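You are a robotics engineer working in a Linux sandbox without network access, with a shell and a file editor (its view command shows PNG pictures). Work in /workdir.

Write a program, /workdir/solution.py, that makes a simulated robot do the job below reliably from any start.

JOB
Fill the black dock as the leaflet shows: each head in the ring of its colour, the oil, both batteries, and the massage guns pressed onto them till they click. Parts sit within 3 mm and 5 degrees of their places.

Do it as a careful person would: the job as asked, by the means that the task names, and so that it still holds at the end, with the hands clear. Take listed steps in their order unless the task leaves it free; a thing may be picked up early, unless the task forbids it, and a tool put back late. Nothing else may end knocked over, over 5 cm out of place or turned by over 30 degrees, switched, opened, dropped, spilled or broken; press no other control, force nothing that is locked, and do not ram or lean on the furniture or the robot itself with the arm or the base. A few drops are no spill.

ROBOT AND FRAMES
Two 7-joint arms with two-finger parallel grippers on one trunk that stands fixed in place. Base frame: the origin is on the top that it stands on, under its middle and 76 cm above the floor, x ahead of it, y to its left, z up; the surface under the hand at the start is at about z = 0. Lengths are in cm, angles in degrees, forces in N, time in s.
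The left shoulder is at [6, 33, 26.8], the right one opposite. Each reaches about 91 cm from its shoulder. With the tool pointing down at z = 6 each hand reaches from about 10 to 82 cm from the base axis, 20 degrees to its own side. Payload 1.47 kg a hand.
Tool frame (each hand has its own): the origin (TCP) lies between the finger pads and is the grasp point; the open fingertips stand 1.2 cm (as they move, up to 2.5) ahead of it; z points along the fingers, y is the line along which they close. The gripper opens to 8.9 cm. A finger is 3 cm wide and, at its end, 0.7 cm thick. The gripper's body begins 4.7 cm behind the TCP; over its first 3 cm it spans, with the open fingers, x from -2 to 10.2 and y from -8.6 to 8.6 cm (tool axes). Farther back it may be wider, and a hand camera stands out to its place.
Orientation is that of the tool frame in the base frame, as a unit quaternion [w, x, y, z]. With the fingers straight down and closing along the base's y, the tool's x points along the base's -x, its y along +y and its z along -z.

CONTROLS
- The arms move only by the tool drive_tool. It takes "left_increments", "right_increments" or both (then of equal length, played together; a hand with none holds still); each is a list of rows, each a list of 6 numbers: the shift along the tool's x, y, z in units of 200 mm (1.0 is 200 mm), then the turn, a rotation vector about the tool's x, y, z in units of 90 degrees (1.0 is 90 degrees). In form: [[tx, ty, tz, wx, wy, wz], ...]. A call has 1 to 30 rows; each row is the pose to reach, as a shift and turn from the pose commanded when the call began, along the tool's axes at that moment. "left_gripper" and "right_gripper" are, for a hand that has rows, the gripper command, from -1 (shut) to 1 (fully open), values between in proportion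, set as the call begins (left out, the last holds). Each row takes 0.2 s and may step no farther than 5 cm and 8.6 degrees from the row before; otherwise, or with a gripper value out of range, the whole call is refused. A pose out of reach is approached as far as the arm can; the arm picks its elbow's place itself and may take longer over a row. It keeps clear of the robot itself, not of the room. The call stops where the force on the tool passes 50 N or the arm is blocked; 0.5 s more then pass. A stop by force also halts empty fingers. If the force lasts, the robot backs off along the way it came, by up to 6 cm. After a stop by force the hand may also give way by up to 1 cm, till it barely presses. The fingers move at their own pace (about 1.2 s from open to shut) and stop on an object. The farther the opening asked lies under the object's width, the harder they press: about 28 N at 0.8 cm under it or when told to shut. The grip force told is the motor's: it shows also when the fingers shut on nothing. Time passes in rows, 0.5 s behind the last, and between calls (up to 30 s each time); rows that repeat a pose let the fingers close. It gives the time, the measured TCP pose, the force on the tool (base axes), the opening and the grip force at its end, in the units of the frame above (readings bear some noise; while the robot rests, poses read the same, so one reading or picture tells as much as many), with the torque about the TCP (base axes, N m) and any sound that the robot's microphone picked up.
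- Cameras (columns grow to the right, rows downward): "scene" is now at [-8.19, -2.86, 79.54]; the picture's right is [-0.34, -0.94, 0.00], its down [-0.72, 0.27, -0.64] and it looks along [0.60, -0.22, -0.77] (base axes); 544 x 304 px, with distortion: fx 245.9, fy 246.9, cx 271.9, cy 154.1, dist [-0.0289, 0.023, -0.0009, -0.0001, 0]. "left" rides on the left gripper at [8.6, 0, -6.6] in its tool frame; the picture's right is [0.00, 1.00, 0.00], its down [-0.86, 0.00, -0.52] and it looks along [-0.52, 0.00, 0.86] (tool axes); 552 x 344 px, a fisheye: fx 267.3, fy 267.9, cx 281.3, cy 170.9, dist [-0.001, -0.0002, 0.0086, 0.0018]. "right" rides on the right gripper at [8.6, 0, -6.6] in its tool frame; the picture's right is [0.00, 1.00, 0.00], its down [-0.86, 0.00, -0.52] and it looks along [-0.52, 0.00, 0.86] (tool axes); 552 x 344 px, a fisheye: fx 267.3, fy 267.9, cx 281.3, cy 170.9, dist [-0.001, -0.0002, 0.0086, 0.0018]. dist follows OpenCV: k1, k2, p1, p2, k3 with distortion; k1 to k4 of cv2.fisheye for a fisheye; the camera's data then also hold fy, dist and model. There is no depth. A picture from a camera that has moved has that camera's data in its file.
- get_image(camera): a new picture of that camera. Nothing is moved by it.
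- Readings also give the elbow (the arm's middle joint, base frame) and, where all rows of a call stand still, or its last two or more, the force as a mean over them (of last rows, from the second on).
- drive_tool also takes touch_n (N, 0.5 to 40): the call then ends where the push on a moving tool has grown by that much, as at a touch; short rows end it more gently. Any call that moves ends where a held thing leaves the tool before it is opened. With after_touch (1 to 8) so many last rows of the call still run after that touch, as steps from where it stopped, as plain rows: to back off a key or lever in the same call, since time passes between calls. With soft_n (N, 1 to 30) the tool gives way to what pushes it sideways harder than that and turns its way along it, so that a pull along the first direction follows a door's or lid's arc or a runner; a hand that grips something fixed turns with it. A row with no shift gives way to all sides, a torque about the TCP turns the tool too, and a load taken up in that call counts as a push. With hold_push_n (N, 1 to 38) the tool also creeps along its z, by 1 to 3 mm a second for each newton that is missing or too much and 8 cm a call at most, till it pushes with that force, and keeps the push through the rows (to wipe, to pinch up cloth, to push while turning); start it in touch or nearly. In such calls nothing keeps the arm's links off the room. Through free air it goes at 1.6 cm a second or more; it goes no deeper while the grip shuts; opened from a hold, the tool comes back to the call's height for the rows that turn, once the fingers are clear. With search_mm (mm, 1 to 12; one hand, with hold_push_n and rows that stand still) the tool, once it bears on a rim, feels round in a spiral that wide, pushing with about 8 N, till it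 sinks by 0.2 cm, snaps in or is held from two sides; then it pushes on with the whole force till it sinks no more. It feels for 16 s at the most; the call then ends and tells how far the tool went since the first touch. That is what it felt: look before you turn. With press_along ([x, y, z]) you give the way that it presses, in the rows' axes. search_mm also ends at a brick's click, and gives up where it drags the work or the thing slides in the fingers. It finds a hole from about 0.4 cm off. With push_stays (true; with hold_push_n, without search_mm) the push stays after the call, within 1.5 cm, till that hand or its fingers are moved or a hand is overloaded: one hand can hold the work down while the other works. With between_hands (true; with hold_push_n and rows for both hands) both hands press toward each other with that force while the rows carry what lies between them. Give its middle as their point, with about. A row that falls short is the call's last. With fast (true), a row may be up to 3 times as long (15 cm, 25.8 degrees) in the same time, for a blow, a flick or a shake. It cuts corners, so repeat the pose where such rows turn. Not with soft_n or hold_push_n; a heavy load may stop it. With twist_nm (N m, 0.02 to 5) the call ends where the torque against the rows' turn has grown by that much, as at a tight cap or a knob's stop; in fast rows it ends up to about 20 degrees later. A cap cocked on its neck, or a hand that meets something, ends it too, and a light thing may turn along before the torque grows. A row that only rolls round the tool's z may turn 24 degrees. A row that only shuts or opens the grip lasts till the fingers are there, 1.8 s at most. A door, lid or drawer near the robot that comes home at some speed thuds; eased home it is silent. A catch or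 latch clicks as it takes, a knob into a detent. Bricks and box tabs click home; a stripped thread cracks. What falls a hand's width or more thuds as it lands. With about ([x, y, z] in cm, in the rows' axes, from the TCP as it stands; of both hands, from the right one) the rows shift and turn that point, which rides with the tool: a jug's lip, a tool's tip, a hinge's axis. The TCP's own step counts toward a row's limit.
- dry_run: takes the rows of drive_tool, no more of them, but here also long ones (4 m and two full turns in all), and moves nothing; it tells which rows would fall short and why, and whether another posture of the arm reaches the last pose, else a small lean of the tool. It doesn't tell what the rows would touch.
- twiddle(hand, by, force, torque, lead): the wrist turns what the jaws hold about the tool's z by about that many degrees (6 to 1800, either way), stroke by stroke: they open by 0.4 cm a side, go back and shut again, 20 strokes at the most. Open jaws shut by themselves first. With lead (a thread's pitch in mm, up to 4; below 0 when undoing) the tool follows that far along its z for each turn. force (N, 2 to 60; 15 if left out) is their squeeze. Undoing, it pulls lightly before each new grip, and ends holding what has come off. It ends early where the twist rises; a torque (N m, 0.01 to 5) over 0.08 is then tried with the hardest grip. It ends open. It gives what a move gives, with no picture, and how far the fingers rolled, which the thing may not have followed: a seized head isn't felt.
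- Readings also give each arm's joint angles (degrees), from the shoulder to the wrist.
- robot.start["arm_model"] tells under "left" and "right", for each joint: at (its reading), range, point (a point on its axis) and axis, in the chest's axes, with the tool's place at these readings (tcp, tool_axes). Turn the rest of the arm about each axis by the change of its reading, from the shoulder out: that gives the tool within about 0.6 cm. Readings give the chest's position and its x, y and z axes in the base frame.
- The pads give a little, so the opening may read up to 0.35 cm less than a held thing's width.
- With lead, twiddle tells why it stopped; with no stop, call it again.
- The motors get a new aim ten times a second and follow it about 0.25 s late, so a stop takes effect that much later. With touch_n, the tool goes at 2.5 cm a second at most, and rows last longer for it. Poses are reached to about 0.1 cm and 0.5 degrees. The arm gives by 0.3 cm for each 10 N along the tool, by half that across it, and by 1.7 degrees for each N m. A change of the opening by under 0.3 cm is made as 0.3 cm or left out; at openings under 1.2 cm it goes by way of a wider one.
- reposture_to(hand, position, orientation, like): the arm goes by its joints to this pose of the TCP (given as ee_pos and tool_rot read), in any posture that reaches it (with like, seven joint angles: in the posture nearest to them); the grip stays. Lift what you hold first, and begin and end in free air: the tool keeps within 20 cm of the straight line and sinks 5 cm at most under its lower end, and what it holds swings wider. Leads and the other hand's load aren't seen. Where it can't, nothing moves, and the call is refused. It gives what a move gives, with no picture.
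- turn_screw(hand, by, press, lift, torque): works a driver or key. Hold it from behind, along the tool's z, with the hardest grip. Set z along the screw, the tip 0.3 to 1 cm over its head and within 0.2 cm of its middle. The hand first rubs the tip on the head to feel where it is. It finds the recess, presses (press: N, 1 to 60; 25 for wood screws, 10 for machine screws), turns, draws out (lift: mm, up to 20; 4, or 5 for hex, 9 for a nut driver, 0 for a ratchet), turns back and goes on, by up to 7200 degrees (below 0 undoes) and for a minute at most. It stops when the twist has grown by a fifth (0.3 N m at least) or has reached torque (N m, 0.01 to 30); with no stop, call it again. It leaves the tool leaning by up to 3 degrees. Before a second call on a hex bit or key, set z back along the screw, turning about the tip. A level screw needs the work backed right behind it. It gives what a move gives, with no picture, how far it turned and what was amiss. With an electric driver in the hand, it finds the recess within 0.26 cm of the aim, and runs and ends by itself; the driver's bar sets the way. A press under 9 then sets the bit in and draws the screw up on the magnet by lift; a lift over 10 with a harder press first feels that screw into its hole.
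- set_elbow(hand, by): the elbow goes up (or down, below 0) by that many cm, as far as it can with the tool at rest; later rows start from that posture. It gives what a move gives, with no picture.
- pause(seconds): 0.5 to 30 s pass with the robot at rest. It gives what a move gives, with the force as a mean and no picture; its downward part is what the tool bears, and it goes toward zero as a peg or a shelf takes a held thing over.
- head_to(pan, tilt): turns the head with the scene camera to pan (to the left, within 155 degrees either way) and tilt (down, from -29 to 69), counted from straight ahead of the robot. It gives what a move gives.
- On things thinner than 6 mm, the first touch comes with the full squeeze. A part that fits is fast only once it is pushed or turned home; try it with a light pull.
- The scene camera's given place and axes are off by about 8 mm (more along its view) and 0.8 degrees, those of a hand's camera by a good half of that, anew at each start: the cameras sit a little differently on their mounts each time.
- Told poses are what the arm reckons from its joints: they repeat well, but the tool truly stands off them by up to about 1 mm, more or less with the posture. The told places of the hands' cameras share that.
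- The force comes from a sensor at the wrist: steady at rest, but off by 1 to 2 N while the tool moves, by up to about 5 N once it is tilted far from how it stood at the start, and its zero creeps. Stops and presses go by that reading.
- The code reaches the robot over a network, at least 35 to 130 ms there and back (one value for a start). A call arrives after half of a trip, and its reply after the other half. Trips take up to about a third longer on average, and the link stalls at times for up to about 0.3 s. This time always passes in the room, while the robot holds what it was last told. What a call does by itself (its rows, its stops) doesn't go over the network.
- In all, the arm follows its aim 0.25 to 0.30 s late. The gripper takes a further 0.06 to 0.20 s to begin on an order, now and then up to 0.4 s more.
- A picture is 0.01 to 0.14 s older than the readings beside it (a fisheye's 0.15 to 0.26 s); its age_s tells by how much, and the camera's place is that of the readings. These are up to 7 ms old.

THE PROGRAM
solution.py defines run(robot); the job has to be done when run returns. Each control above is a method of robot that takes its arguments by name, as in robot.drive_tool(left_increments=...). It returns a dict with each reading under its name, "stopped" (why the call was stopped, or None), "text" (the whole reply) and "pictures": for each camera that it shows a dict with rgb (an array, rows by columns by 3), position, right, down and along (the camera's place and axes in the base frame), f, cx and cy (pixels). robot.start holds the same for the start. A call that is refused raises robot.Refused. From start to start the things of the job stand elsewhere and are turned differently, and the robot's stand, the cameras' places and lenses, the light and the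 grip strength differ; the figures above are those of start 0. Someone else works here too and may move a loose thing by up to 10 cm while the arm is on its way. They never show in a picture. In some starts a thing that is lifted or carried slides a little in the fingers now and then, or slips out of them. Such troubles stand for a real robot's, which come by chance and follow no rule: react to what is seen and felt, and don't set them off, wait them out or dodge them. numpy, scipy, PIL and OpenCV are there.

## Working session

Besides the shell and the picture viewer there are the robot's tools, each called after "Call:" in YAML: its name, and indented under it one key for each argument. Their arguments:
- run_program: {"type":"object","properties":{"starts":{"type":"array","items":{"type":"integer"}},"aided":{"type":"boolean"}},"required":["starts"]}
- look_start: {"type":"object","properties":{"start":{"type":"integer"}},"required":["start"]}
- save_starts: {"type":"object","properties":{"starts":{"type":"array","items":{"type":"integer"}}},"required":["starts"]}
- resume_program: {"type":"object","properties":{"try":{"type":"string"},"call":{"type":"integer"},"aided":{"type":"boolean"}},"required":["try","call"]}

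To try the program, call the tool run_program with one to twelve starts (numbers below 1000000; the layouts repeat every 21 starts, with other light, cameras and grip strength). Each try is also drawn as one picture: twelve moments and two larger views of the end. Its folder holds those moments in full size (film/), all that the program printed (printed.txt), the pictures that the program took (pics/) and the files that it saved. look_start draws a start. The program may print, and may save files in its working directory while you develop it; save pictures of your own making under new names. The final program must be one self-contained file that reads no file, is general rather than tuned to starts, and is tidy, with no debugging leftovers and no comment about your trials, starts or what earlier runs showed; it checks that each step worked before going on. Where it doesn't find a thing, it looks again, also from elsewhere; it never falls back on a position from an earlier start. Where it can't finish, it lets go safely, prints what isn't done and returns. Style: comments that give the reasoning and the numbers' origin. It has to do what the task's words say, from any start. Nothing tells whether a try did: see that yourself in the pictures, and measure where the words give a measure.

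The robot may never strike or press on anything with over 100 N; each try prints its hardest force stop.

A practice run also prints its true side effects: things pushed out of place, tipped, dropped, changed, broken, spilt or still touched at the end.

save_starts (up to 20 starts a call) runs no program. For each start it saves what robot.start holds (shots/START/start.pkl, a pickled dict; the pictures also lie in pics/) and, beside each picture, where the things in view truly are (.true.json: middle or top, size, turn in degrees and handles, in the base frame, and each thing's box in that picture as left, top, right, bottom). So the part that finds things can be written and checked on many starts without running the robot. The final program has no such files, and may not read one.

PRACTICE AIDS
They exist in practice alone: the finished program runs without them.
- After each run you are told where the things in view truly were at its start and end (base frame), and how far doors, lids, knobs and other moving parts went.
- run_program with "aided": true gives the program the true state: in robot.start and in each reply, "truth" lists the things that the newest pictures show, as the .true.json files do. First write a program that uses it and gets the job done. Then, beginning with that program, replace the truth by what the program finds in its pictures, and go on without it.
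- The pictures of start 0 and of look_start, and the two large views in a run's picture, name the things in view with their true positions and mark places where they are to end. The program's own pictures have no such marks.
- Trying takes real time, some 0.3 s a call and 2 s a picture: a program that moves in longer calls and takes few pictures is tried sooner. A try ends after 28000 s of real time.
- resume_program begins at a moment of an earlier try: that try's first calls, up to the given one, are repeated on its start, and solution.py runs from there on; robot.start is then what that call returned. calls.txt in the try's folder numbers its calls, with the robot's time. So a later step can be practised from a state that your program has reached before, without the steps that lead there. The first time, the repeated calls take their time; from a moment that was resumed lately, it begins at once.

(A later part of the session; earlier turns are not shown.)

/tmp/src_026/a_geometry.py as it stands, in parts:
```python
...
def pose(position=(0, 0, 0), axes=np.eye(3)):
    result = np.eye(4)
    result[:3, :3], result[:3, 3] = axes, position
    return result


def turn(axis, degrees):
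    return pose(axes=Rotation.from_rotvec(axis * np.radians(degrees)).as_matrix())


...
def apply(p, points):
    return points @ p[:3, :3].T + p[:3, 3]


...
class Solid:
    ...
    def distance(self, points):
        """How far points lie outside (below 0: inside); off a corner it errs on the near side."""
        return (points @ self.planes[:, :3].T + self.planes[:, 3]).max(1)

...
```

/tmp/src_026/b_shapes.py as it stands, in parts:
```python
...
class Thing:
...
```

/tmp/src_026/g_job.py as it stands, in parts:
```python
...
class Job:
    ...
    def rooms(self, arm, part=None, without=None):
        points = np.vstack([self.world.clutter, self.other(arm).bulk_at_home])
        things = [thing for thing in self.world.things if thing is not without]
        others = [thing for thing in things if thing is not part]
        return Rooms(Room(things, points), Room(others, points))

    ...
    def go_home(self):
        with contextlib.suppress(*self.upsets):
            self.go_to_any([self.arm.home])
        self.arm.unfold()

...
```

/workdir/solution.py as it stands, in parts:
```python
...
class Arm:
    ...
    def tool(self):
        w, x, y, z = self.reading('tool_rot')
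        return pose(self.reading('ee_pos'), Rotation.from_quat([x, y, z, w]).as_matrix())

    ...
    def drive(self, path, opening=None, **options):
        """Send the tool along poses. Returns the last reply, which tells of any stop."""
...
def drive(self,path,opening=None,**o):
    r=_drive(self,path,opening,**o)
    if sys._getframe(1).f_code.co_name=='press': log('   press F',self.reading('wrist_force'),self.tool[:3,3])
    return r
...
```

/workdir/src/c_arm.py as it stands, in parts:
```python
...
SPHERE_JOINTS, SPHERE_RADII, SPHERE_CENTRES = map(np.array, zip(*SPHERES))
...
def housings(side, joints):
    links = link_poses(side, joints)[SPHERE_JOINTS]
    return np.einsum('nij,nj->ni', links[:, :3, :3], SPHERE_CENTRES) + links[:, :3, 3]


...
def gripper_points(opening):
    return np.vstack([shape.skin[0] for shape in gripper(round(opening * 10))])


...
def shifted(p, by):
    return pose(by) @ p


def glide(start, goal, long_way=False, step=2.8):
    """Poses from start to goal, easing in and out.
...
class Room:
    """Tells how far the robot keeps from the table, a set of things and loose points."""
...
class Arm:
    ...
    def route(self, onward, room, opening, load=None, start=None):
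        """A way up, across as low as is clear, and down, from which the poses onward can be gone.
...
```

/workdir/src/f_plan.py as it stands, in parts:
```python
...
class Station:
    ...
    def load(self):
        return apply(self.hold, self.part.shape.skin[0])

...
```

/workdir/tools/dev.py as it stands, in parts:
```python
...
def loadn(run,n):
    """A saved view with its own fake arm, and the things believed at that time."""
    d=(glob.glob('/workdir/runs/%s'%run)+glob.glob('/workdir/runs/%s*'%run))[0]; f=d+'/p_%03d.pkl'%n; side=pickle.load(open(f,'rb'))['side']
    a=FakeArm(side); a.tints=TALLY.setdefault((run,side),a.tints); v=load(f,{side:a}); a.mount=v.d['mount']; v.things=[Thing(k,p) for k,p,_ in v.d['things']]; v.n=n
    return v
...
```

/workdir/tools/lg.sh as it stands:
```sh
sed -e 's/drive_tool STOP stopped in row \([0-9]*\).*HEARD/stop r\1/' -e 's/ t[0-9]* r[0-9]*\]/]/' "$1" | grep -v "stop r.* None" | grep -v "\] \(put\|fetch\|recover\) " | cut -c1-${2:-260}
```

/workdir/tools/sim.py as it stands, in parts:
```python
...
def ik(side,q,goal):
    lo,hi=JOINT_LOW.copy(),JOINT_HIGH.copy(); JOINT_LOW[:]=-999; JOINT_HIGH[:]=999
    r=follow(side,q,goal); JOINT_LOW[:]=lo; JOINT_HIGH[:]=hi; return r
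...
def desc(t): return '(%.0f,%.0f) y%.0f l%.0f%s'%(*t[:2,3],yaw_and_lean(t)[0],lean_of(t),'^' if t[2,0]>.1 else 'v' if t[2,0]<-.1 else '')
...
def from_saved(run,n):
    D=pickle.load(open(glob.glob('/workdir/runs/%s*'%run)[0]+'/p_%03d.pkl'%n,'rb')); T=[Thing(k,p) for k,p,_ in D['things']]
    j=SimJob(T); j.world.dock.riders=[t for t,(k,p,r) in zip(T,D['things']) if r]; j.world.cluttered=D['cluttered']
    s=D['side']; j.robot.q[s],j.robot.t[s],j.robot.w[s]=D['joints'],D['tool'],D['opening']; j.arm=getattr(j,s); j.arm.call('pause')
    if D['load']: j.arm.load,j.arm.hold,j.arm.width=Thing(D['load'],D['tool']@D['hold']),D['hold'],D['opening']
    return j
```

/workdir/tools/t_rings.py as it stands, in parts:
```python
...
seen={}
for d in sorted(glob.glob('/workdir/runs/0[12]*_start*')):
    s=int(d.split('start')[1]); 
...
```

```bash
cd /workdir; sh tools/lg.sh runs/028_start106/log.txt 260 | awk '/^\[c1[5-9][0-9]\]/,/^\[c24[0-9]\]/' | head -70; ls runs/028_start106/film;  cat > /tmp/a.py <<'E'
import pickle,glob
for f in sorted(glob.glob('runs/028_start106/p_*.pkl')):
    d=pickle.load(open(f,'rb'))
    for t in d['truth']:
        if 'leaflet' in t['name']: print(f[-7:-4],d['calls'],t['centre'],t['yaw'],end='; ')
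E
python /tmp/a.py
```

```text
[c150]    elbow [-58.  12.  28. 128.  -8.  42.   4.] [-58.  12.  28. 128.  -8.  42.   4.]
[c153]  hold 34 bullet ['0.63', '0.64', '0.59', '0.43', '0.44'] d [-0.    0.04 -0.06] rot [0. 0. 0.] w2.32 err[ 0.07 -0.04  0.11] y-0 t0/0
[c153]  check [34] dock 0.80/1 d0.05 a0.1 err[ 0.   -0.08  0.02] y-0 t0/0 | ball 0.98/1 d0.14 a0.4 
[c153] lower r bullet [ 61.7 -14.7   5.9] y-159 l0 c0.63 q[-15.  38.  41.  96. -29.  57.  16.]
[c155]  feel left 0.84 F [0.3 0.1 1.2] off [0.08 0.02 0.84]
[c159]  check [35] dock 0.81/1 d0.01 a0.0 err[-0.   -0.06  0.02] y-0 t0/0 | ball 0.92/1 d0.03 a0.3  | bullet 1.00/1 d0.09 a0.2 err[-0.04 -0.07  0.07] y0 t0/0
[c160]    elbow [-16.  35.  42.  95. -26.  60.  14.] [ 5. 29. 16. 96. -9. 57.  3.]
[c160] take r flat [61.7 18.3  5.8] y-9 l30 c0.79 q[ 5. 29. 16. 96. -9. 57.  3.]
[c164]  check [36] battery 0.85/1 d0.12 a1.6  | gun 0.79/1 d0.13 a0.5  | ball 0.81/1 d0.23 a0.1  | flat 0.92/1 d0.09 a1.1 err[-0.09  0.01 -0.01] y-0 t0/0 | tray 0.84/1 d0.26 a0.9 
[c166]  feel left 0.03 F [0.4 0.5 0.3] off [-0.05 -0.01  0.01]
[c170]  hold 37 flat ['0.81', '0.81', '0.85', '0.81', '0.85'] d [ 0.03 -0.03  0.03] rot [ 0. -0. -0.] w3.68 err[-0.15  0.08  0.06] y-0 t0/1
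[c174]  hold 38 flat ['0.46', '0.46', '0.85', '0.81', '0.72'] d [-0.03  0.13  0.42] rot [-0.7 -0.8 -1.5] w3.68 err[-0.18 -0.03 -0.07] y0 t89/89
[c174]  check [38] battery 0.65/1 d0.08 a2.4  | gun 0.78/1 d0.13 a0.3  | tray 0.42/1 d0.79 a0.7 
[c174] lower r flat [39.2 13.7  3.6] y149 l61 c1.04 SPOT q[ 75.  44.  -1.  93. -59.  76. 137.]
[c176]  feel left 0.74 F [0.2 0.7 1.1] off [0.05 0.12 0.74]
[c180]  check [39] battery 0.70/1 d0.10 a3.1  | flat 0.87/1 d0.36 a0.5 err[-0.08 -0.03 -0.11] y0 t90/90
[c180] go_home r 
[c184] take r flat [40.1 13.5  2.9] y-30 l30 c0.17 q[-14.  -6.  -5. 102.  -1.  84. -19.]
[c188]  check [40] battery 0.69/1 d0.19 a0.5  | gun 0.59/1 d0.17 a3.2  | tray 0.63/1 d0.52 a0.1  | flat 0.94/1 d0.15 a1.2 err[ 0.05  0.06 -0.05] y-0 t89/90
[c190]  feel left -0.01 F [0.2 0.7 0.1] off [-0.04 -0.09 -0.  ]
[c194]  hold 41 flat ['0.87', '0.87', '0.79', '0.90', '0.71'] d [ 0.03  0.01 -0.03] rot [-0. -0. -0.] w3.72 err[-0.03  0.01  0.01] y-0 t89/90
[c195]    elbow [ 34.  40.  36.  98. -58.  66. -52.] [ 51.  34.  14. 100. -45.  58. -59.]
[c199]  hold 42 flat ['0.74', '0.63', '0.94', '0.96', '0.55'] d [-0.44  0.   -0.35] rot [  0.2 -16.2   0.2] w3.72 err[ 0.19 -0.48 -0.26] y0 t16/1
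[c199]  check [42] dock 0.87/1 d0.18 a0.2 err[ 0.13 -0.18  0.02] y0 t0/0 | cushion 0.81/1 d0.16 a0.2  | bullet 1.00/1 d0.09 a0.0 
[c203]  hold 43 flat ['0.78', '0.77', '0.73', '0.82', '0.70'] d [ 0.09 -0.    0.34] rot [-0. -0. -0.] w3.72 err[-0.06  0.42  0.1 ] y-0 t90/75
[c203]  check [43] oil 0.71/1 d0.11 a0.4  | gun 0.92/1 d0.03 a0.1 
[c203] lower r flat [ 46.  -46.3   3.4] y90 l14 c0.84 SPOT q[  0.  11. -24. 133.  24.  46.  48.]
[c206]  feel left 0.56 F [0.4 0.3 0.4] off [ 0.04 -0.03  0.56]
[c210]  check [44] oil 0.72/1 d0.08 a0.4  | gun 0.95/1 d0.04 a0.7  | flat 0.57/1 d0.33 a6.0 err[0.03 0.1  0.25] y0 t84/71
[c211]    elbow [  2.   8. -28. 130.  21.  51.  49.] [  2.   8. -28. 130.  21.  51.  49.]
[c211] go_home r 
[c212]    elbow [  2.   8. -28. 130.  21.  51.  49.] [  2.   8. -28. 130.  21.  51.  49.]
[c216] take r flat [ 46.1 -46.8   2.9] y91 l39 c0.15 q[-12.  -6.  -7. 102.  -1.  84. -19.]
[c220]  check [45] oil 0.80/1 d0.11 a0.5  | gun 0.84/1 d0.07 a0.8  | flat 0.76/1 d0.11 a2.1 err[0.11 0.07 0.3 ] y0 t83/71
[c222]  feel left 0.01 F [ 0.4  0.5 -0.1] off [-0.03  0.03  0.03]
[c226]  hold 46 flat ['0.83', '0.86', '0.83', '0.79', '0.83'] d [0.08 0.04 0.07] rot [ 0. -0.  0.] w3.68 err[0.   0.13 0.27] y0 t83/71
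[c230]  hold 47 flat ['0.76', '0.73', '0.97', '0.94', '0.27'] d [-0.5   0.03 -0.77] rot [ -0.  -23.9  -0. ] w3.68 err[-0.19 -1.17  0.12] y0 t24/12
[c230]  check [47] cushion 0.89/1 d0.08 a0.3  | wedge 0.92/1 d0.12 a0.6  | bullet 0.97/1 d0.16 a0.0 
[c233]  hold 48 flat ['0.80', '0.83', '0.37', '0.88', '0.45'] d [-0.1   0.02  0.04] rot [ 0. -0.  0.] w3.68 err[ 0.39 -0.98 -0.43] y0 t0/36
[c233]  check [48] cushion 0.80/1 d0.12 a0.1  | bullet 1.00/1 d0.05 a0.1 
[c233] lower r flat [ 61.  -23.3   5.7] y-69 l69 c0.66 q[ -22.   57.   17.   74.   42.   94. -133.]
[c235]  feel left 2.16 F [1.  0.5 0.6] off [ 0.05 -0.01  2.16]
[c236]    SEARCH time: 631.1 left_ee_pos: [44.97, 39.98, 36.0] left_tool_rot: [0.0, 1.0, -0.001, 0.001] left_wrist_force: [0.0, -0.2, 0.2] left_mean force: [0.17, -0.3, 0.15] left_wrist_torque: [0.06, -0.01, -0.01] left_width: 8.88 left_finger_force: 0.0 left_
Looking again: the flat did not go into its place
[c238] survey r 
[c242]  hold 49 flat ['0.77', '0.72', '0.84', '0.77', '0.49'] d [-0.04 -0.05 -0.06] rot [0. 0. 0.] w3.64 err[-0.22  0.27  0.92] y0 t81/45
00_0s.png
01_38s.png
02_98s.png
03_149s.png
04_189s.png
05_286s.png
06_359s.png
07_536s.png
08_668s.png
09_925s.png
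10_1082s.png
11_1202s.png
001 7 [26.5, -14.6, 13.3] 96.0; 002 10 [26.5, -14.6, 13.3] 96.0; 003 14 [26.5, -14.6, 13.3] 96.0; 004 17 [26.5, -14.6, 13.3] 96.0; 005 20 [26.5, -14.6, 13.3] 96.0; 014 53 [26.5, -14.6, 13.3] 96.0; 015 59 [26.5, -14.6, 13.3] 96.0; 018 71 [26.5, -14.6, 13.3] 96.0; 019 77 [26.5, -14.6, 13.3] 96.0; 022 89 [26.5, -14.6, 13.3] 96.0; 023 95 [26.5, -14.6, 13.3] 96.0; 027 115 [26.5, -14.6, 13.3] 96.0; 028 125 [26.5, -14.6, 13.3] 96.0; 034 153 [26.5, -14.6, 13.3] 96.0; 035 159 [26.5, -14.6, 13.3] 96.0; 038 174 [26.5, -14.6, 13.3] 96.0; 039 180 [26.5, -14.6, 13.3] 96.0; 041 194 [27.9, -22.6, 13.3] 91.0; 042 199 [27.9, -22.6, 13.3] 91.0; 043 203 [27.9, -22.6, 13.3] 91.0; 044 210 [27.9, -22.6, 13.3] 91.0; 046 226 [27.9, -22.6, 13.3] 91.0; 047 230 [27.9, -22.6, 13.3] 91.0; 048 233 [27.9, -22.6, 13.3] 91.0; 049 242 [27.9, -22.6, 13.3] 91.0; 050 245 [27.9, -22.6, 13.3] 91.0; 051 248 [27.9, -22.6, 13.3] 91.0; 052 251 [27.9, -22.6, 13.3] 91.0; 053 260 [27.9, -22.6, 13.3] 91.0; 054 263 [27.9, -22.6, 13.3] 91.0; 055 266 [27.9, -22.6, 13.3] 91.0; 056 270 [27.9, -22.6, 13.3] 91.0; 057 276 [27.9, -22.6, 13.3] 91.0; 059 291 [27.9, -22.6, 13.3] 91.0; 060 295 [27.9, -22.6, 13.3] 91.0; 061 302 [27.9, -22.6, 13.3] 91.0; 064 316 [27.9, -22.6, 13.3] 91.0; 065 322 [27.9, -22.6, 13.3] 91.0; 066 331 [27.9, -22.6, 13.3] 91.0; 067 337 [27.9, -22.6, 13.3] 91.0; 068 340 [27.9, -22.6, 13.3] 91.0; 069 347 [27.9, -22.6, 13.3] 91.0; 070 350 [27.9, -22.6, 13.3] 91.0; 071 356 [27.9, -22.6, 13.3] 91.0; 072 359 [27.9, -22.6, 13.3] 91.0; 073 365 [27.9, -22.6, 13.3] 91.0; 076 378 [27.9, -22.6, 13.3] 91.0; 077 384 [27.9, -22.6, 13.3] 91.0; 080 397 [27.9, -22.6, 13.3] 91.0; 081 403 [27.9, -22.6, 13.3] 91.0; 084 416 [27.9, -22.6, 13.3] 91.0; 085 422 [27.9, -22.6, 13.3] 91.0; 086 426 [27.9, -22.6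, 13.3] 91.0; 087 432 [27.9, -22.6, 13.3] 91.0; 088 437 [27.9, -22.6, 13.3] 91.0; 089 444 [27.9, -22.6, 13.3] 91.0; 090 448 [27.9, -22.6, 13.3] 91.0; 091 461 [27.9, -22.6, 13.3] 91.0; 092 473 [27.9, -22.6, 13.3] 91.0; 093 476 [27.9, -22.6, 13.3] 91.0; 094 479 [27.9, -22.6, 13.3] 91.0; 
```

View /workdir/runs/028_start106/film.png

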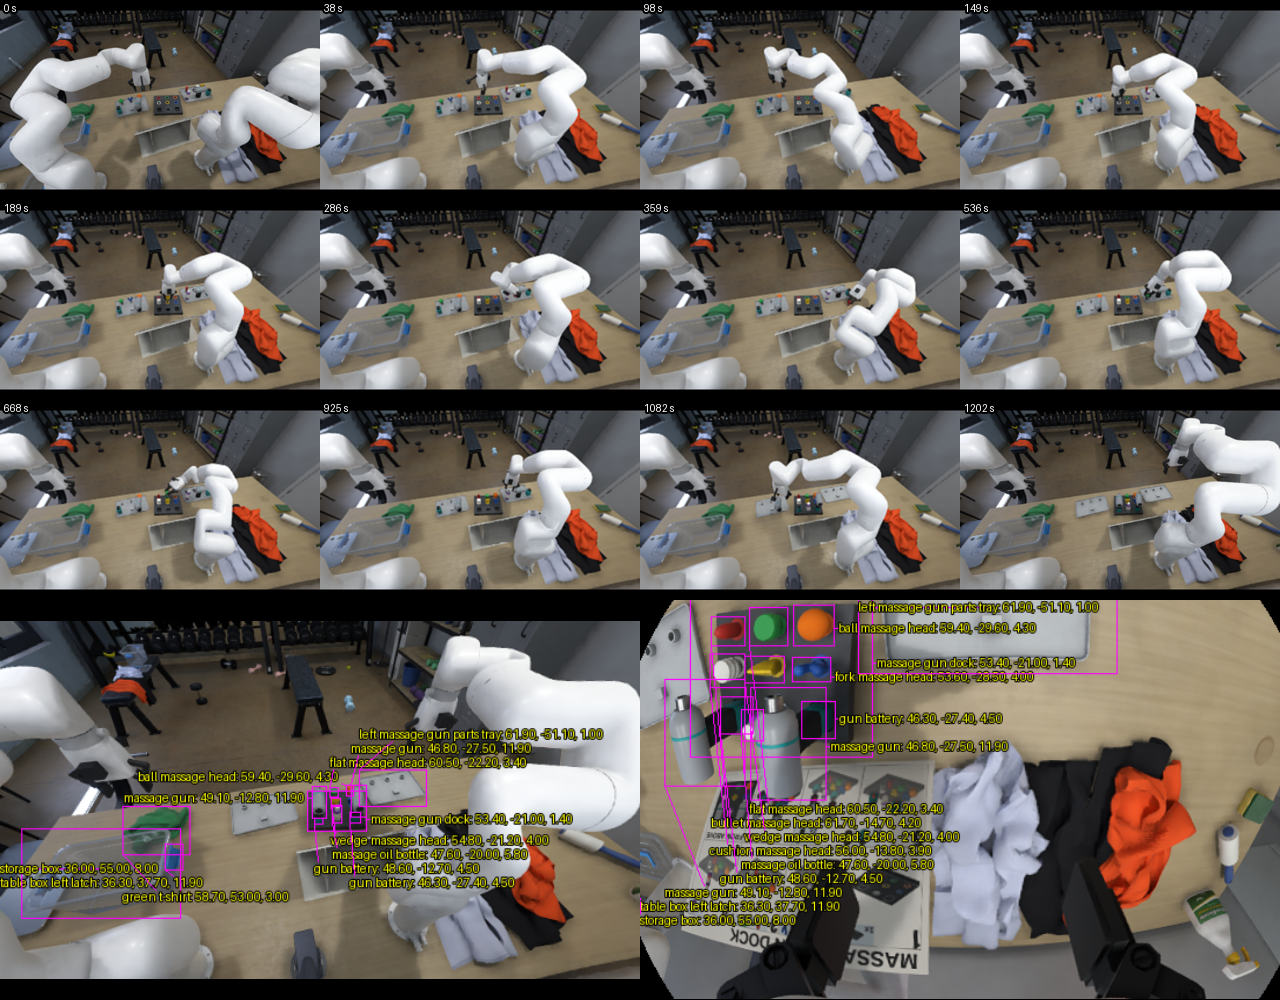

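```bash
cd /workdir; sed -i 's/^        if k==.leaflet.: p=p@pose((0,-1.7,0))$//' tools/sim.py; sed -n '178,196p' runs/028_start106/calls.txt; cat tools/moves.py | head -30; cat > /tmp/a.py <<'E'
exec(open('/workdir/tools/sim.py').read())
j=from_saved('028_start106',39); a=j.arm
L=j.world.leaflet; room=Room([L],np.zeros((0,3)))
r=a.route([a.home],j.rooms(a).whole,a.opening,np.zeros((0,3)))
def show(path,q):
    P=ik('right',q,path)
    for p,q in zip(path,P):
        d=room.tree.query(housings('right',q))[0]-SPHERE_RADII
        print(desc(p),p[2,3].round(),q.round(),d.argmin(),d.min().round(1),'hand',room.tree.query(apply(p,gripper_points(a.opening)))[0].min().round(1))
show(r[0],a.joints)
j.go_home(); print()
part=[p for p in j.world.loose_parts if p.kind=='flat'][0]
v=loadn('028_start106',40); print(v.d['joints'])
r=a.route([v.d['tool']],j.rooms(a).whole,5.2)
show(r[0],np.array([-14.,-6,-5,102,-1,84,-19]))
E
python /tmp/a.py
```

```text
178 481.7 s drive_tool
179 482.8 s pause
180 482.8 s get_image
181 484.1 s drive_tool
182 486.5 s drive_tool
183 489.3 s drive_tool
184 492.6 s reposture_to
185 502.8 s drive_tool
186 505.6 s drive_tool
187 506.6 s pause
188 506.6 s get_image
189 508.2 s drive_tool
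190 511.7 s drive_tool
191 513.5 s drive_tool
192 516.3 s drive_tool
193 517.3 s pause
194 517.4 s get_image
195 518.8 s set_elbow
196 525.6 s drive_tool
exec(open('/workdir/tools/dev.py').read())
for d in sorted(sum([glob.glob('/workdir/runs/%s*'%a) for a in sys.argv[1:]],[])):
    last={}; out=[]; held=collections.defaultdict(int)
    for f in sorted(glob.glob(d+'/p_[0-9][0-9][0-9].pkl'))[:120]:
        D=pickle.load(open(f,'rb')); n=int(f[-7:-4])
        if 'things' not in D: break
        if D.get('load'): held[D['load']]=n
        for u in D['truth']:
            k=kind_of(u['name']) or u['name']; c=np.array(u['centre']); key=u['name']
            L=last.setdefault(key,[])
            m=[i for i,(p,_) in enumerate(L) if np.linalg.norm(p-c)<.6]
            if m: L[m[0]]=(c,n); continue
            if len(L)>=(2 if k in('gun','battery') else 1) and held[k]<=max(t for _,t in L)-2 and held[k]<n-1:
                p=min(L,key=lambda x:np.linalg.norm(x[0]-c)); out.append('%d %s %s (seen %d)'%(n,k,(c-p[0]).round(1),p[1]))
            L.append((c,n))
    print(d[14:],*out,sep=' | ')
(34,17) y149 l61^ 7.0 [ 80.  48.   0.  87. -56.  83. 139.] 31 6.3 hand 4.9
(34,17) y149 l61^ 9.0 [ 80.  46.   0.  87. -56.  83. 138.] 31 7.3 hand 5.0
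(34,17) y149 l61^ 11.0 [ 80.  43.   0.  88. -56.  85. 137.] 33 8.6 hand 5.5
(34,17) y149 l61^ 14.0 [ 80.  40.   0.  88. -55.  87. 134.] 33 10.3 hand 6.0
(34,17) y149 l61^ 18.0 [ 81.  37.   1.  88. -55.  89. 132.] 4 10.5 hand 6.9
(34,17) y149 l61^ 21.0 [ 81.  34.   1.  86. -55.  91. 129.] 4 10.6 hand 8.1
(34,17) y149 l61^ 25.0 [ 81.  32.   1.  84. -55.  94. 125.] 4 10.7 hand 9.5
(34,17) y149 l61^ 28.0 [ 81.  30.   0.  82. -55.  96. 122.] 4 10.7 hand 10.9
(34,17) y149 l61^ 31.0 [ 82.  29.   0.  79. -55.  99. 119.] 4 10.8 hand 12.3
(34,17) y149 l61^ 34.0 [ 82.  29.   0.  76. -56. 101. 116.] 4 10.8 hand 13.7
(34,17) y149 l61^ 35.0 [ 82.  29.   0.  74. -56. 102. 114.] 4 10.8 hand 14.7
(34,17) y149 l61^ 36.0 [ 82.  29.  -0.  73. -56. 102. 114.] 4 10.8 hand 15.1
(34,16) y149 l61^ 36.0 [ 82.  28.   0.  74. -56. 102. 114.] 4 10.8 hand 15.1
(34,15) y149 l60^ 36.0 [ 82.  26.   0.  77. -55. 101. 114.] 4 10.8 hand 14.9
(35,14) y150 l58^ 36.0 [ 80.  22.   0.  81. -54.  99. 113.] 4 10.9 hand 14.7
(35,12) y151 l57^ 36.0 [ 79.  18.   1.  87. -53.  97. 113.] 4 11.0 hand 14.3
(36,10) y152 l54^ 36.0 [ 77.  13.   0.  92. -51.  94. 111.] 4 11.1 hand 14.1
(36,7) y153 l52^ 36.0 [ 75.   7.  -0.  98. -50.  91. 109.] 4 11.2 hand 14.0
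(37,4) y155 l49^ 36.0 [ 74.   2.  -1. 104. -48.  88. 106.] 4 11.3 hand 14.1
(37,1) y156 l46^ 36.0 [ 72.  -4.  -3. 110. -46.  85. 101.] 4 11.5 hand 14.7
(38,-3) y158 l43^ 36.0 [ 70. -10.  -5. 115. -44.  82.  96.] 4 11.6 hand 15.4
(39,-6) y160 l39^ 36.0 [ 69. -16.  -8. 120. -42.  80.  90.] 4 11.8 hand 16.2
(40,-10) y161 l36^ 36.0 [ 67. -22. -11. 123. -41.  78.  84.] 4 12.0 hand 17.1
(41,-14) y163 l32^ 36.0 [ 66. -27. -15. 126. -40.  78.  77.] 4 12.1 hand 17.9
(41,-18) y165 l29^ 36.0 [ 65. -31. -20. 128. -39.  78.  69.] 4 12.3 hand 18.8
(42,-22) y167 l25^ 36.0 [ 64. -35. -24. 128. -38.  78.  61.] 4 12.4 hand 19.6
(43,-25) y169 l21^ 36.0 [ 63. -37. -29. 127. -37.  79.  54.] 4 12.4 hand 20.5
(44,-29) y171 l18^ 36.0 [ 62. -39. -34. 126. -37.  81.  46.] 4 12.5 hand 21.3
(45,-32) y172 l15^ 36.0 [ 62. -39. -39. 123. -36.  82.  39.] 4 12.5 hand 21.8
(45,-36) y174 l12^ 36.0 [ 63. -39. -44. 120. -36.  84.  32.] 4 12.5 hand 22.6
(46,-39) y175 l9^ 36.0 [ 64. -39. -48. 116. -35.  86.  26.] 4 12.4 hand 23.1
(47,-41) y177 l6 36.0 [ 65. -38. -53. 112. -34.  88.  21.] 4 12.4 hand 23.7
(47,-44) y178 l4 36.0 [ 67. -37. -58. 109. -33.  89.  16.] 4 12.3 hand 24.4
(47,-45) y179 l2 36.0 [ 69. -36. -62. 105. -33.  91.  12.] 4 12.2 hand 25.1
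(48,-47) y179 l1 36.0 [ 71. -35. -65. 102. -32.  92.   9.] 4 12.1 hand 25.7
(48,-48) y180 l0 36.0 [ 73. -34. -68. 101. -32.  93.   7.] 4 12.0 hand 26.1
(48,-48) y180 l0 36.0 [ 73. -34. -69. 100. -32.  93.   7.] 4 12.0 hand 26.3

[ 36.8  38.8  38.6  96.7 -57.1  71.  -50.2]
(48,-48) y-180 l0 36.0 [-14.  -6.  -5. 102.  -1.  84. -19.] 0 10.0 hand 26.1
(48,-47) y-179 l0 36.0 [-14.  -7.  -5. 103.  -1.  83. -20.] 0 10.1 hand 25.7
(48,-47) y-177 l1 36.0 [-13.  -8.  -4. 105.  -1.  83. -21.] 0 10.1 hand 25.2
(48,-46) y-175 l1 35.0 [-13.  -9.  -4. 107.  -1.  81. -22.] 0 10.2 hand 24.5
(47,-44) y-172 l2 35.0 [-12. -11.  -3. 109.  -1.  80. -23.] 0 10.3 hand 23.7
(47,-43) y-168 l2 34.0 [-11. -13.  -2. 112.  -1.  79. -25.] 0 10.4 hand 22.8
(47,-41) y-164 l3 34.0 [-10. -14.  -1. 115.  -1.  77. -26.] 0 10.6 hand 21.9
(47,-40) y-160 l4 33.0 [ -8. -16.  -0. 118.  -2.  75. -28.] 0 10.8 hand 20.9
(46,-38) y-155 l5 33.0 [ -7. -18.   1. 121.  -2.  73. -30.] 0 11.0 hand 20.0
(46,-35) y-150 l6 32.0 [ -5. -20.   3. 124.  -2.  71. -32.] 0 11.2 hand 19.1
(45,-33) y-145 l7 31.0 [ -3. -22.   4. 126.  -2.  69. -34.] 0 11.5 hand 18.3
(45,-31) y-139 l8 30.0 [ -1. -23.   6. 129.  -2.  67. -36.] 0 11.7 hand 17.4
(45,-28) y-133 l9 29.0 [  1. -24.   8. 131.  -3.  65. -37.] 0 12.0 hand 16.5
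(44,-26) y-127 l11 29.0 [  3. -24.  10. 133.  -3.  63. -39.] 0 12.3 hand 15.6
(44,-23) y-121 l12 28.0 [  5. -24.  12. 134.  -4.  61. -41.] 0 12.6 hand 14.3
(43,-20) y-115 l13 27.0 [  7. -24.  15. 135.  -5.  59. -42.] 4 12.8 hand 13.2
(43,-18) y-108 l14 26.0 [  9. -22.  17. 136.  -6.  58. -43.] 4 12.7 hand 12.1
(42,-15) y-102 l16 25.0 [ 11. -20.  20. 135.  -8.  56. -44.] 4 12.6 hand 11.2
(42,-12) y-96 l17v 24.0 [ 13. -18.  23. 134. -10.  55. -44.] 4 12.5 hand 10.3
(41,-10) y-89 l18v 23.0 [ 14. -15.  26. 133. -13.  54. -45.] 4 12.3 hand 9.6
(41,-7) y-83 l19v 22.0 [ 15. -11.  28. 131. -16.  54. -45.] 4 12.1 hand 8.8
(41,-4) y-77 l21v 22.0 [ 16.  -8.  31. 129. -20.  54. -45.] 4 11.9 hand 8.1
(40,-2) y-71 l22v 21.0 [ 17.  -3.  34. 126. -24.  55. -44.] 4 11.6 hand 7.5
(40,0) y-65 l23v 20.0 [ 19.   1.  36. 123. -29.  56. -44.] 4 11.3 hand 7.1
(39,3) y-60 l24v 19.0 [ 20.   6.  37. 120. -33.  58. -44.] 4 11.0 hand 6.7
(39,5) y-55 l25v 18.0 [ 23.  10.  38. 116. -37.  61. -45.] 4 10.7 hand 6.5
(39,7) y-50 l26v 18.0 [ 25.  15.  39. 113. -40.  63. -46.] 4 10.4 hand 6.3
(38,9) y-46 l27v 17.0 [ 27.  19.  39. 109. -43.  66. -47.] 4 10.2 hand 6.2
(38,10) y-42 l28v 17.0 [ 30.  22.  39. 106. -45.  68. -49.] 4 9.9 hand 6.1
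(38,12) y-39 l28v 16.0 [ 32.  25.  39. 103. -47.  70. -50.] 5 9.7 hand 6.1
(38,13) y-36 l29v 16.0 [ 34.  28.  39. 100. -49.  71. -52.] 5 9.5 hand 6.2
(37,14) y-33 l29v 15.0 [ 35.  30.  39.  98. -50.  73. -53.] 5 9.3 hand 6.3
(37,15) y-32 l30v 15.0 [ 36.  31.  38.  96. -51.  74. -55.] 5 9.2 hand 6.4
(37,15) y-31 l30v 15.0 [ 37.  32.  38.  95. -51.  74. -55.] 5 9.1 hand 6.5
(37,15) y-30 l30v 15.0 [ 37.  33.  38.  95. -51.  75. -56.] 5 9.1 hand 6.6
(37,15) y-30 l30v 14.0 [ 38.  33.  38.  95. -52.  74. -55.] 5 9.0 hand 6.1
(37,15) y-30 l30v 12.0 [ 38.  35.  37.  96. -53.  72. -53.] 5 8.9 hand 5.1
(37,15) y-30 l30v 10.0 [ 38.  37.  36.  97. -55.  70. -52.] 6 8.6 hand 4.2
(37,15) y-30 l30v 9.0 [ 39.  38.  36.  97. -56.  70. -51.] 6 8.5 hand 3.8
```

```bash
cd /workdir; awk '/^\[c176 /,/^\[c195 /' runs/028_start106/log.txt | cut -c1-260; head -12 runs/028_start106/calls.txt; python tools/moves.py 019 020 021 022 026 027 028 | cut -c1-260
```

```text
[c176 t479 r686]    drive_tool STOP stopped in row 30 (right hand): the force on the tool changed by as much as was asked; the commanded pose now lies on the row's line, as far along as the tool got HEARD None F [0.2 0.7 1.1] w 3.68 [39.29 13.79  3.5 ]
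[c176 t479 r686]  feel left 0.74 F [0.2 0.7 1.1] off [0.05 0.12 0.74]
[c180 t483 r690]  check [39] battery 0.70/1 d0.10 a3.1  | flat 0.87/1 d0.36 a0.5 err[-0.08 -0.03 -0.11] y0 t90/90
[c180 t483 r690] fetch r flat
[c180 t483 r691] go_home r 
[c184 t493 r721] take r flat [40.1 13.5  2.9] y-30 l30 c0.17 q[-14.  -6.  -5. 102.  -1.  84. -19.]
[c188 t507 r733]  check [40] battery 0.69/1 d0.19 a0.5  | gun 0.59/1 d0.17 a3.2  | tray 0.63/1 d0.52 a0.1  | flat 0.94/1 d0.15 a1.2 err[ 0.05  0.06 -0.05] y-0 t89/90
[c190 t512 r737]  feel left -0.01 F [0.2 0.7 0.1] off [-0.04 -0.09 -0.  ]
[c194 t517 r745]  hold 41 flat ['0.87', '0.87', '0.79', '0.90', '0.71'] d [ 0.03  0.01 -0.03] rot [-0. -0. -0.] w3.72 err[-0.03  0.01  0.01] y-0 t89/90
[c195 t519 r746]    elbow [ 34.  40.  36.  98. -58.  66. -52.] [ 51.  34.  14. 100. -45.  58. -59.]
1 1.6 s drive_tool
2 4.9 s reposture_to
3 6.2 s drive_tool
4 9.6 s reposture_to
5 12.6 s drive_tool
6 13.7 s pause
7 13.7 s get_image
8 17.6 s drive_tool
9 18.7 s pause
10 18.7 s get_image
11 20.5 s set_elbow
12 24.7 s drive_tool
019_start13 | 52 leaflet [2.2 0.  0. ] (seen 51)
019_start22
019_start25
019_start28 | 23 leaflet [ 1.1 -0.4  0. ] (seen 20)
019_start3
019_start41
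020_start31
020_start32
020_start33
020_start36 | 43 dock [-0.7  0.1  0. ] (seen 42) | 43 ball [-0.9  0.   0. ] (seen 42) | 43 flat [-0.7  0.   0. ] (seen 42) | 43 bullet [-0.6  0.   0. ] (seen 42) | 43 fork [-0.9  0.1  0. ] (seen 42) | 43 wedge [-0.8  0.2  0. ] (seen 42) | 43 cushion [-0.6  0.2
020_start38
020_start46
021_start24
021_start27
021_start34
021_start40
021_start44
021_start56
021_start60
021_start62
022_start63
022_start64
022_start67 | 13 cushion [-6.7 -4.4 -1.7] (seen 12)
022_start68
022_start70
022_start71
026_start72
026_start73
026_start74
026_start75
026_start78
026_start79
026_start80
026_start84
027_start102
027_start103 | 26 leaflet [0.7 0.7 0. ] (seen 2)
027_start85
027_start87
027_start88 | 42 leaflet [0.3 0.8 0. ] (seen 30)
027_start89
027_start91
027_start92
028_start100
028_start106 | 41 leaflet [ 1.4 -8.   0. ] (seen 39)
028_start109
028_start124
028_start86
028_start90
028_start97 | 53 leaflet [ 0.6 -0.6  0. ] (seen 42)
028_start98
```

```bash
cd /workdir; sed -n '60,66p' runs/028_start100/calls.txt; grep -n "go_home" runs/028_start106/log.txt | head; sed -n '208,218p' runs/028_start106/calls.txt; cat runs/028_start106/printed.txt; diff <(sed -n '/def go_home/,/def recover/p' runs/028_start106/solution.py) <(sed -n '/def go_home/,/def recover/p' src/g_job.py); ls runs/028_start106/pics | head -5
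```

```text
60 173.0 s pause
61 173.1 s get_image
62 180.2 s drive_tool
63 182.9 s drive_tool
64 184.7 s drive_tool
65 187.1 s reposture_to
66 195.6 s drive_tool
80:[c116 t305 r440] go_home r 
119:[c180 t483 r691] go_home r 
137:[c211 t557 r795] go_home r 
195:[c277 t747 r1045] go_home r 
224:[c323 t865 r1176] go_home r 
327:[c480 t1192 r1484] go_home r 
208 555.0 s drive_tool
209 556.1 s pause
210 556.1 s get_image
211 557.2 s set_elbow
212 558.4 s set_elbow
213 565.0 s drive_tool
214 566.4 s drive_tool
215 568.0 s drive_tool
216 569.3 s reposture_to
217 577.9 s drive_tool
218 578.9 s drive_tool
Looking again: the flat did not go into its place
Looking again: the flat did not go into its place
The dock is filled and both guns have clicked.
[c484 t1202 r1491] end
000_left.json
000_left.png
000_right.json
000_right.png
000_scene.json
```

```bash
cd /workdir; cat > /tmp/a.py <<'E'
exec(open('/workdir/tools/sim.py').read())
j=from_saved('028_start106',39); a=j.arm
r=a.route([a.home],j.rooms(a).whole,a.opening,np.zeros((0,3)))
src=''.join(open(f).read() for f in sorted(glob.glob('/workdir/src/[a-z]_*.py')))
src+='''
PATH=np.array(%s)
def run(robot):
    a=Arm(robot,'right',dict(robot.start)); print(a.tool[:3,3],a.joints)
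    r=a.drive(list(PATH[:30])); print(r['text']); print([k for k in r]); print(a.tool[:3,3],a.joints)
'''%np.array(r[0]).round(6).tolist()
open('/workdir/solution.py','w').write(src)
E
python /tmp/a.py
```

```text
(no output)
```

Call:
resume_program:
  try: "028_start106"
  call: 180

```text
start 106: the program ran to its end; ended at 484 s after 1 calls; force stops 0; side effects: none; picture: runs/029_start106/film.png
truly, at the start (base frame, cm): massage gun dock middle [53.4, -21.0, 1.4], turned 81.0 degrees; ball massage head middle [64.7, 2.2, 3.9], turned 95.0 degrees; flat massage head middle [63.2, 18.1, 3.0], turned 95.0 degrees; bullet massage head middle [66.3, -43.0, 3.8], turned 92.0 degrees; fork massage head middle [64.0, 10.2, 3.6], turned 95.0 degrees; wedge massage head middle [66.9, -59.0, 3.6], turned 92.0 degrees; cushion massage head middle [66.3, -53.6, 3.5], turned 92.0 degrees; massage oil bottle middle [57.5, -40.7, 5.4], turned 92.0 degrees; gun battery middle [58.3, -61.7, 4.1], turned 92.0 degrees; gun battery middle [54.4, 19.7, 4.1], turned 95.0 degrees; massage gun middle [57.9, -51.2, 6.0], turned -178.0 degrees; massage gun middle [53.1, 3.7, 6.0], turned -100.0 degrees; sports vest middle [18.0, -80.7, 3.7], its own corners (two of the hem, then the upper outer ends) [[38.6, -84.7, 0.2], [-4.3, -78.4, 0.9], [8.7, -81.5, 4.1], [31.2, -84.8, 4.0]], the middle of its top edge [20.4, -82.1, 7.2], 30% lying open; shorts middle [16.1, -70.9, 1.0], its own corners (two of the hem, then the upper outer ends) [[42.3, -80.6, 0.2], [37.3, -57.5, 0.2], [-9.2, -63.8, 1.4], [-3.7, -83.6, 0.2]], the middle of its top edge [-7.2, -72.0, 0.6], 49% lying open; right massage gun parts tray middle [59.3, 9.7, 1.0], turned 95.0 degrees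; massage gun dock leaflet middle [26.5, -14.6, 13.3], turned 96.0 degrees
truly, at the end (base frame, cm): massage gun dock middle [53.4, -21.0, 1.4], turned 81.0 degrees; ball massage head middle [64.7, 2.2, 3.9], turned 95.0 degrees; flat massage head middle [42.3, 12.3, 1.9], turned -120.0 degrees; bullet massage head middle [61.7, -14.7, 4.2], turned 4.0 degrees; fork massage head middle [53.6, -28.5, 4.0], turned 80.0 degrees; wedge massage head middle [54.8, -21.2, 4.0], turned 80.0 degrees; cushion massage head middle [56.0, -13.8, 3.9], turned 150.0 degrees; massage oil bottle middle [57.5, -40.7, 5.4], turned 92.0 degrees; gun battery middle [58.3, -61.7, 4.1], turned 92.0 degrees; gun battery middle [54.4, 19.7, 4.1], turned 95.0 degrees; massage gun middle [57.9, -51.2, 6.0], turned -178.0 degrees; massage gun middle [53.1, 3.7, 6.0], turned -100.0 degrees; table box left latch middle [36.3, 37.7, 11.9], turned to 148.0 degrees (shut 0.0, open 150.0); right massage gun parts tray middle [59.3, 9.7, 1.0], turned 95.0 degrees; massage gun dock leaflet middle [26.5, -14.6, 13.3], turned 96.0 degrees; storage box middle [36.0, 55.0, 8.0], turned 91.0 degrees
truly, parts that move: table box left latch turns from 0 (shut) to 150 (open) degrees: 148 at the start, 148 to 148 on the way, 148 at the end
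[34.12 16.56  6.79] [ 80.2  48.2   0.2  86.7 -56.2  82.3 139.8]
time: 483.6
left_ee_pos: [44.97, 40.0, 36.0]
left_tool_rot: [0.0, 1.0, -0.001, 0.001]
left_wrist_force: [0.0, -0.5, 0.2]
left_wrist_torque: [0.09, -0.01, -0.01]
left_width: 8.88
left_finger_force: 0.0
left_joint angles: [-7.3, -15.8, -2.4, 111.6, -0.6, 84.1, -9.6]
left_elbow: [3.11, 32.8, 56.38]
right_ee_pos: [34.12, 16.56, 6.79]
right_tool_rot: [0.119, 0.831, -0.234, 0.491]
right_wrist_force: [0.4, 0.6, 0.5]
right_wrist_torque: [-0.04, 0.07, -0.09]
right_width: 5.08
right_finger_force: 0.1
right_joint angles: [80.2, 48.2, 0.2, 86.7, -56.2, 82.3, 139.8]
right_elbow: [10.29, -8.0, 42.39]
right hand out of reach, approached as far as the arm can: row 1 (row 1: the arm would meet the other arm; short by 0.5 cm and 0.0 degrees)
right joints allow a turn about the tool's z of: [10.0, -320.0]
chest position: [-0.01, -0.01, 26.81]
chest axes: [[1.0, 0.0, 0.0], [0.0, 1.0, 0.0], [0.0, 0.0, 1.0]]
head pan, tilt: [-11.5, 49.0]
['stopped', 'text', 'time', 'left_ee_pos', 'left_tool_rot', 'left_wrist_force', 'left_wrist_torque', 'left_width', 'left_finger_force', 'left_joint angles', 'left_elbow', 'right_ee_pos', 'right_tool_rot', 'right_wrist_force', 'right_wrist_torque', 'right_width', 'right_finger_force', 'right_joint angles', 'right_elbow', 'right hand out of reach, approached as far as the arm can', "right joints allow a turn about the tool's z of", 'chest position', 'chest axes', 'head pan, tilt', 'pictures']
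[34.12 16.56  6.79] [ 80.2  48.2   0.2  86.7 -56.2  82.3 139.8]
```

```bash
cd /workdir; cat > /tmp/a.py <<'E'
exec(open('/workdir/tools/sim.py').read())
j=from_saved('028_start106',39); a=j.arm
ql=np.array([-7.3, -15.8, -2.4, 111.6, -0.6, 84.1, -9.6])
c=housings('right',a.joints); cl=housings('left',ql)
D=np.linalg.norm(c[:,None]-cl,axis=2)-SPHERE_RADII[:,None]-SPHERE_RADII
i=np.unravel_index(D.argmin(),D.shape); print('arm-arm',D.min(),i,c[i[0]],cl[i[1]])
print('to base column', (np.linalg.norm(c[:,:2]-[6,33],axis=1)-SPHERE_RADII).min())
rows=[]
for d in sorted(glob.glob('runs/0[12]*_start*')):
    if int(d[5:8])<19 or '028_start106' in d or '029' in d: continue
    L=None; Ds=[pickle.load(open(f,'rb')) for f in sorted(glob.glob(d+'/p_*.pkl'))[:130]]
    for D in Ds: D.pop('pic')
    seg=[]
    for n,D in enumerate(Ds):
        t=[t for t in D['truth'] if 'leaflet' in t['name']]
        if t:
            s=(tuple(t[0]['centre']),t[0]['yaw'])
            if L and seg:
                mv=np.linalg.norm(np.subtract(s[0],L[0]))+abs(s[1]-L[1])*.3
                m=min(seg,key=lambda x:x[0].min()); rows.append((mv,d[5:],L)+m)
            seg=[]
            if s!=L: th=Thing('leaflet',pose((*s[0][:2],0))@turn(Z,s[1])); room=Room([th],np.zeros((0,3)))
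            L=s
        if not L or n+1==len(Ds): continue
        N=Ds[n+1]; tool=D['tool']; q=D['joints']
        if not D['load'] and N['load']: goal=tool@pose(Z*7)
        elif D['load'] and not N['load']: goal=shifted(tool,-4*Z)
        else: goal=tool
        P=ik(D['side'],q,glide(tool,goal))
        if P: q=P[-1]
        c=housings(D['side'],q)
        seg.append((th.distance(c)-SPHERE_RADII,n+1,D['side'],q,goal))
pickle.dump(rows,open('/tmp/leaf_rows.pkl','wb'))
for r in sorted(rows,key=lambda r:r[3].min())[:45]:
    print('%s %.1f %s v%d sph%d %.1f [%.1f %.1f] q%s %s'%('MOVED' if r[0]>0 else '     ',r[0],r[1],r[4],r[3].argmin(),r[3].min(),r[3][:4].min(),r[3][4:].min(),r[6].round(),desc(r[7])))
print()
for r in sorted(rows,key=lambda r:r[3].min())[45:]:
    if r[0]>0: print('%s %.1f %s v%d sph%d %.1f [%.1f %.1f] q%s %s'%('MOVED' if r[0]>0 else '     ',r[0],r[1],r[4],r[3].argmin(),r[3].min(),r[3][:4].min(),r[3][4:].min(),r[6].round(),desc(r[7])))
E
python /tmp/a.py
```

```text
arm-arm 7.2488906941058335 (np.int64(37), np.int64(4)) [15.37 23.17 22.02] [ 4.92 32.86 30.64]
to base column 7.1588320689713685
MOVED 1.2 019_start28 v21 sph6 -2.9 [0.8 -2.9] q[  5.  66.  36.  62.  15.  49. -90.] (67,9) y-81 l45^
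MOVED 1.6 027_start103 v18 sph7 -2.6 [-1.0 -2.6] q[-28.  54.  48.  84. -12.  73.  62.] (60,-19) y134 l30v
      0.0 020_start32 v50 sph7 -2.5 [2.7 -2.5] q[ 20.  56.  33.  72. -20.  49. -41.] (57,16) y-89 l15^
      0.0 019_start41 v20 sph7 -2.5 [4.7 -2.5] q[ 35.  56.   4.  63. -16.  50.  46.] (67,9) y179 l15^
      0.0 026_start74 v64 sph7 -2.5 [3.9 -2.5] q[ 26.  55.  25.  71. -10.  49. -47.] (57,16) y-88 l15^
MOVED 1.7 028_start97 v47 sph7 -2.5 [0.2 -2.5] q[-20.  56. -24.  76. -21.  71. 124.] (44,-79) y29 l44^
      0.0 021_start62 v31 sph7 -2.5 [4.8 -2.5] q[ 34.  55.   5.  64. -16.  51.  46.] (66,9) y-180 l15^
      0.0 019_start28 v52 sph9 -2.4 [7.2 -2.4] q[ 27.  59.  26.  63. -13.  52. -45.] (58,18) y-90 l15^
      0.0 021_start40 v17 sph7 -2.4 [-0.1 -2.4] q[-22.  50.  -6.  64.   5.  66. -32.] (67,-62) y-176 l0
      0.0 022_start67 v91 sph9 -2.4 [5.6 -2.4] q[ 29.  58.  22.  63. -10.  51. -45.] (58,18) y-90 l15^
      0.0 021_start40 v32 sph7 -2.4 [4.4 -2.4] q[ 29.  55.  11.  68. -10.  43.   2.] (66,10) y-142 l15^
      0.0 027_start103 v108 sph7 -2.4 [3.4 -2.4] q[ 18.  51.  28.  80. -14.  44. -44.] (58,12) y-92 l15^
      0.0 020_start32 v19 sph7 -2.3 [0.4 -2.3] q[-15.  50. -14.  73.  12.  59. -28.] (67,-60) y178 l0
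      0.0 019_start25 v52 sph9 -2.2 [5.2 -2.2] q[ 27.  59.  25.  63. -13.  52. -44.] (58,18) y-90 l15^
      0.0 022_start67 v70 sph9 -2.2 [5.5 -2.2] q[27. 57.  2. 61. -2. 63. -6.] (67,-0) y-144 l0
      0.0 026_start74 v24 sph7 -2.2 [0.3 -2.2] q[-20.  49.  -5.  73.   5.  59. -27.] (67,-60) y-180 l0
      0.0 022_start70 v64 sph9 -2.2 [7.4 -2.2] q[ 32.  57.  16.  64.  -2.  51. -49.] (58,18) y-90 l15^
      0.0 026_start72 v65 sph9 -2.2 [6.8 -2.2] q[ 27.  59.  25.  63. -12.  51. -44.] (58,18) y-90 l15^
      0.0 021_start40 v48 sph7 -2.2 [5.1 -2.2] q[ 33.  57.  15.  60. -14.  64. -41.] (58,13) y-92 l0
      0.0 020_start46 v48 sph9 -2.2 [5.0 -2.2] q[ 26.  60.  27.  63. -15.  51. -43.] (58,18) y-90 l15^
      0.0 028_start97 v55 sph9 -2.2 [6.1 -2.2] q[ 25.  56.  32.  68. -29.  64. -27.] (54,14) y-94 l0
      0.0 027_start91 v49 sph7 -2.2 [4.4 -2.2] q[15. 48. -8. 76. 36. 72. 52.] (64,-13) y120 l30v
MOVED 2.1 027_start88 v40 sph9 -2.2 [5.2 -2.2] q[ 26.  57.  19.  72. -40.  27.  34.] (66,15) y-150 l30^
      0.0 028_start124 v12 sph7 -2.1 [-0.0 -2.1] q[-11.  45. -11.  80.   9.  55.  -2.] (67,-54) y158 l0
      0.0 028_start109 v59 sph9 -2.1 [4.8 -2.1] q[ 25.  60.  28.  63. -16.  52. -43.] (58,18) y-90 l15^
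      0.0 027_start91 v45 sph7 -2.1 [4.5 -2.1] q[12. 45. -5. 76. 33. 75. 55.] (64,-13) y120 l30v
      0.0 027_start92 v27 sph7 -2.1 [3.1 -2.1] q[ 18.  56.  28.  68. -39.  52.  50.] (66,7) y-175 l15^
      0.0 027_start103 v88 sph9 -2.1 [7.2 -2.1] q[40. 55. -7. 68.  8. 43. -6.] (66,10) y-143 l15^
      0.0 021_start40 v12 sph7 -2.1 [0.1 -2.1] q[-12.  45.  -9.  80.   7.  55.  -5.] (67,-54) y163 l0
      0.0 028_start124 v24 sph7 -2.1 [4.1 -2.1] q[ 24.  50.  25.  69. -30.  77. -36.] (57,3) y-92 l15v
      0.0 022_start70 v48 sph7 -2.1 [5.8 -2.1] q[24. 56.  7. 61. -7. 64.  0.] (67,-0) y-149 l0
      0.0 022_start67 v92 sph9 -2.0 [5.8 -2.0] q[ 28.  55.  23.  62.  -9.  55. -46.] (58,18) y-90 l15^
      0.0 020_start46 v37 sph9 -2.0 [5.2 -2.0] q[24. 54.  8. 57. -7. 69. 11.] (67,-0) y-159 l0
      0.0 020_start32 v14 sph7 -2.0 [2.9 -2.0] q[ 15.  47.  41.  61. -25.  79. -65.] (58,8) y-65 l4
      0.0 028_start124 v32 sph7 -2.0 [4.2 -2.0] q[ 25.  50. -23.  93. -53.  57. 130.] (66,-44) y97 l60^
      0.0 027_start91 v71 sph9 -2.0 [7.2 -2.0] q[ 33.  58.  15.  63.  -2.  52. -49.] (58,18) y-90 l15^
      0.0 019_start25 v41 sph9 -2.0 [5.1 -2.0] q[23. 54. 10. 59. -9. 68. -3.] (67,-0) y-145 l0
      0.0 021_start56 v56 sph10 -2.0 [9.2 -2.0] q[ 49.  62.  -2.  49. -36. 116. -41.] (52,-5) y-94 l60v
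      0.0 022_start67 v71 sph9 -2.0 [5.8 -2.0] q[27. 54.  2. 58. -2. 68. -6.] (67,-0) y-145 l0
      0.0 019_start25 v36 sph9 -2.0 [6.1 -2.0] q[ 30.  56.  12.  74. -24.  22.  17.] (66,15) y-143 l30^
      0.0 028_start98 v76 sph10 -1.9 [9.4 -1.9] q[ 50.  65.  -4.  46. -36. 119. -43.] (52,-5) y-94 l63v
      0.0 026_start73 v75 sph9 -1.9 [5.0 -1.9] q[ 22.  63.  37.  61. -24.  55. -47.] (57,19) y-82 l15^
      0.0 022_start70 v43 sph9 -1.9 [7.0 -1.9] q[ 30.  56.  12.  73. -18.  22.   8.] (66,15) y-139 l30^
      0.0 028_start100 v104 sph9 -1.9 [5.9 -1.9] q[ 22.  54.  32.  75. -63. 110. -33.] (55,-12) y-85 l60v
      0.0 022_start70 v20 sph6 -1.8 [-0.4 -1.8] q[-13.  51. -15.  71.  13.  60. -36.] (68,-58) y-172 l0

MOVED 0.6 027_start91 v41 sph6 -0.8 [0.2 -0.8] q[-21.  53.  45.  78.  -7.  69.  76.] (64,-13) y120 l30v
MOVED 0.6 028_start98 v42 sph3 -0.7 [-0.7 0.4] q[ -17.   58.   56.  110.   24.   38. -116.] (43,10) y-60 l60^
MOVED 1.7 028_start86 v57 sph9 0.0 [0.1 0.0] q[-39.  52. -10.  67.  41.  94.  43.] (56,-63) y81 l45v
MOVED 0.4 027_start89 v21 sph11 2.0 [11.1 2.0] q[ 15.  32.  22.  92. -14.  59.  47.] (57,-1) y174 l0
MOVED 3.4 019_start13 v51 sph15 5.1 [8.5 5.1] q[ -2.   2.   2. 132.  -0.  47. -87.] (50,-33) y-93 l0
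```

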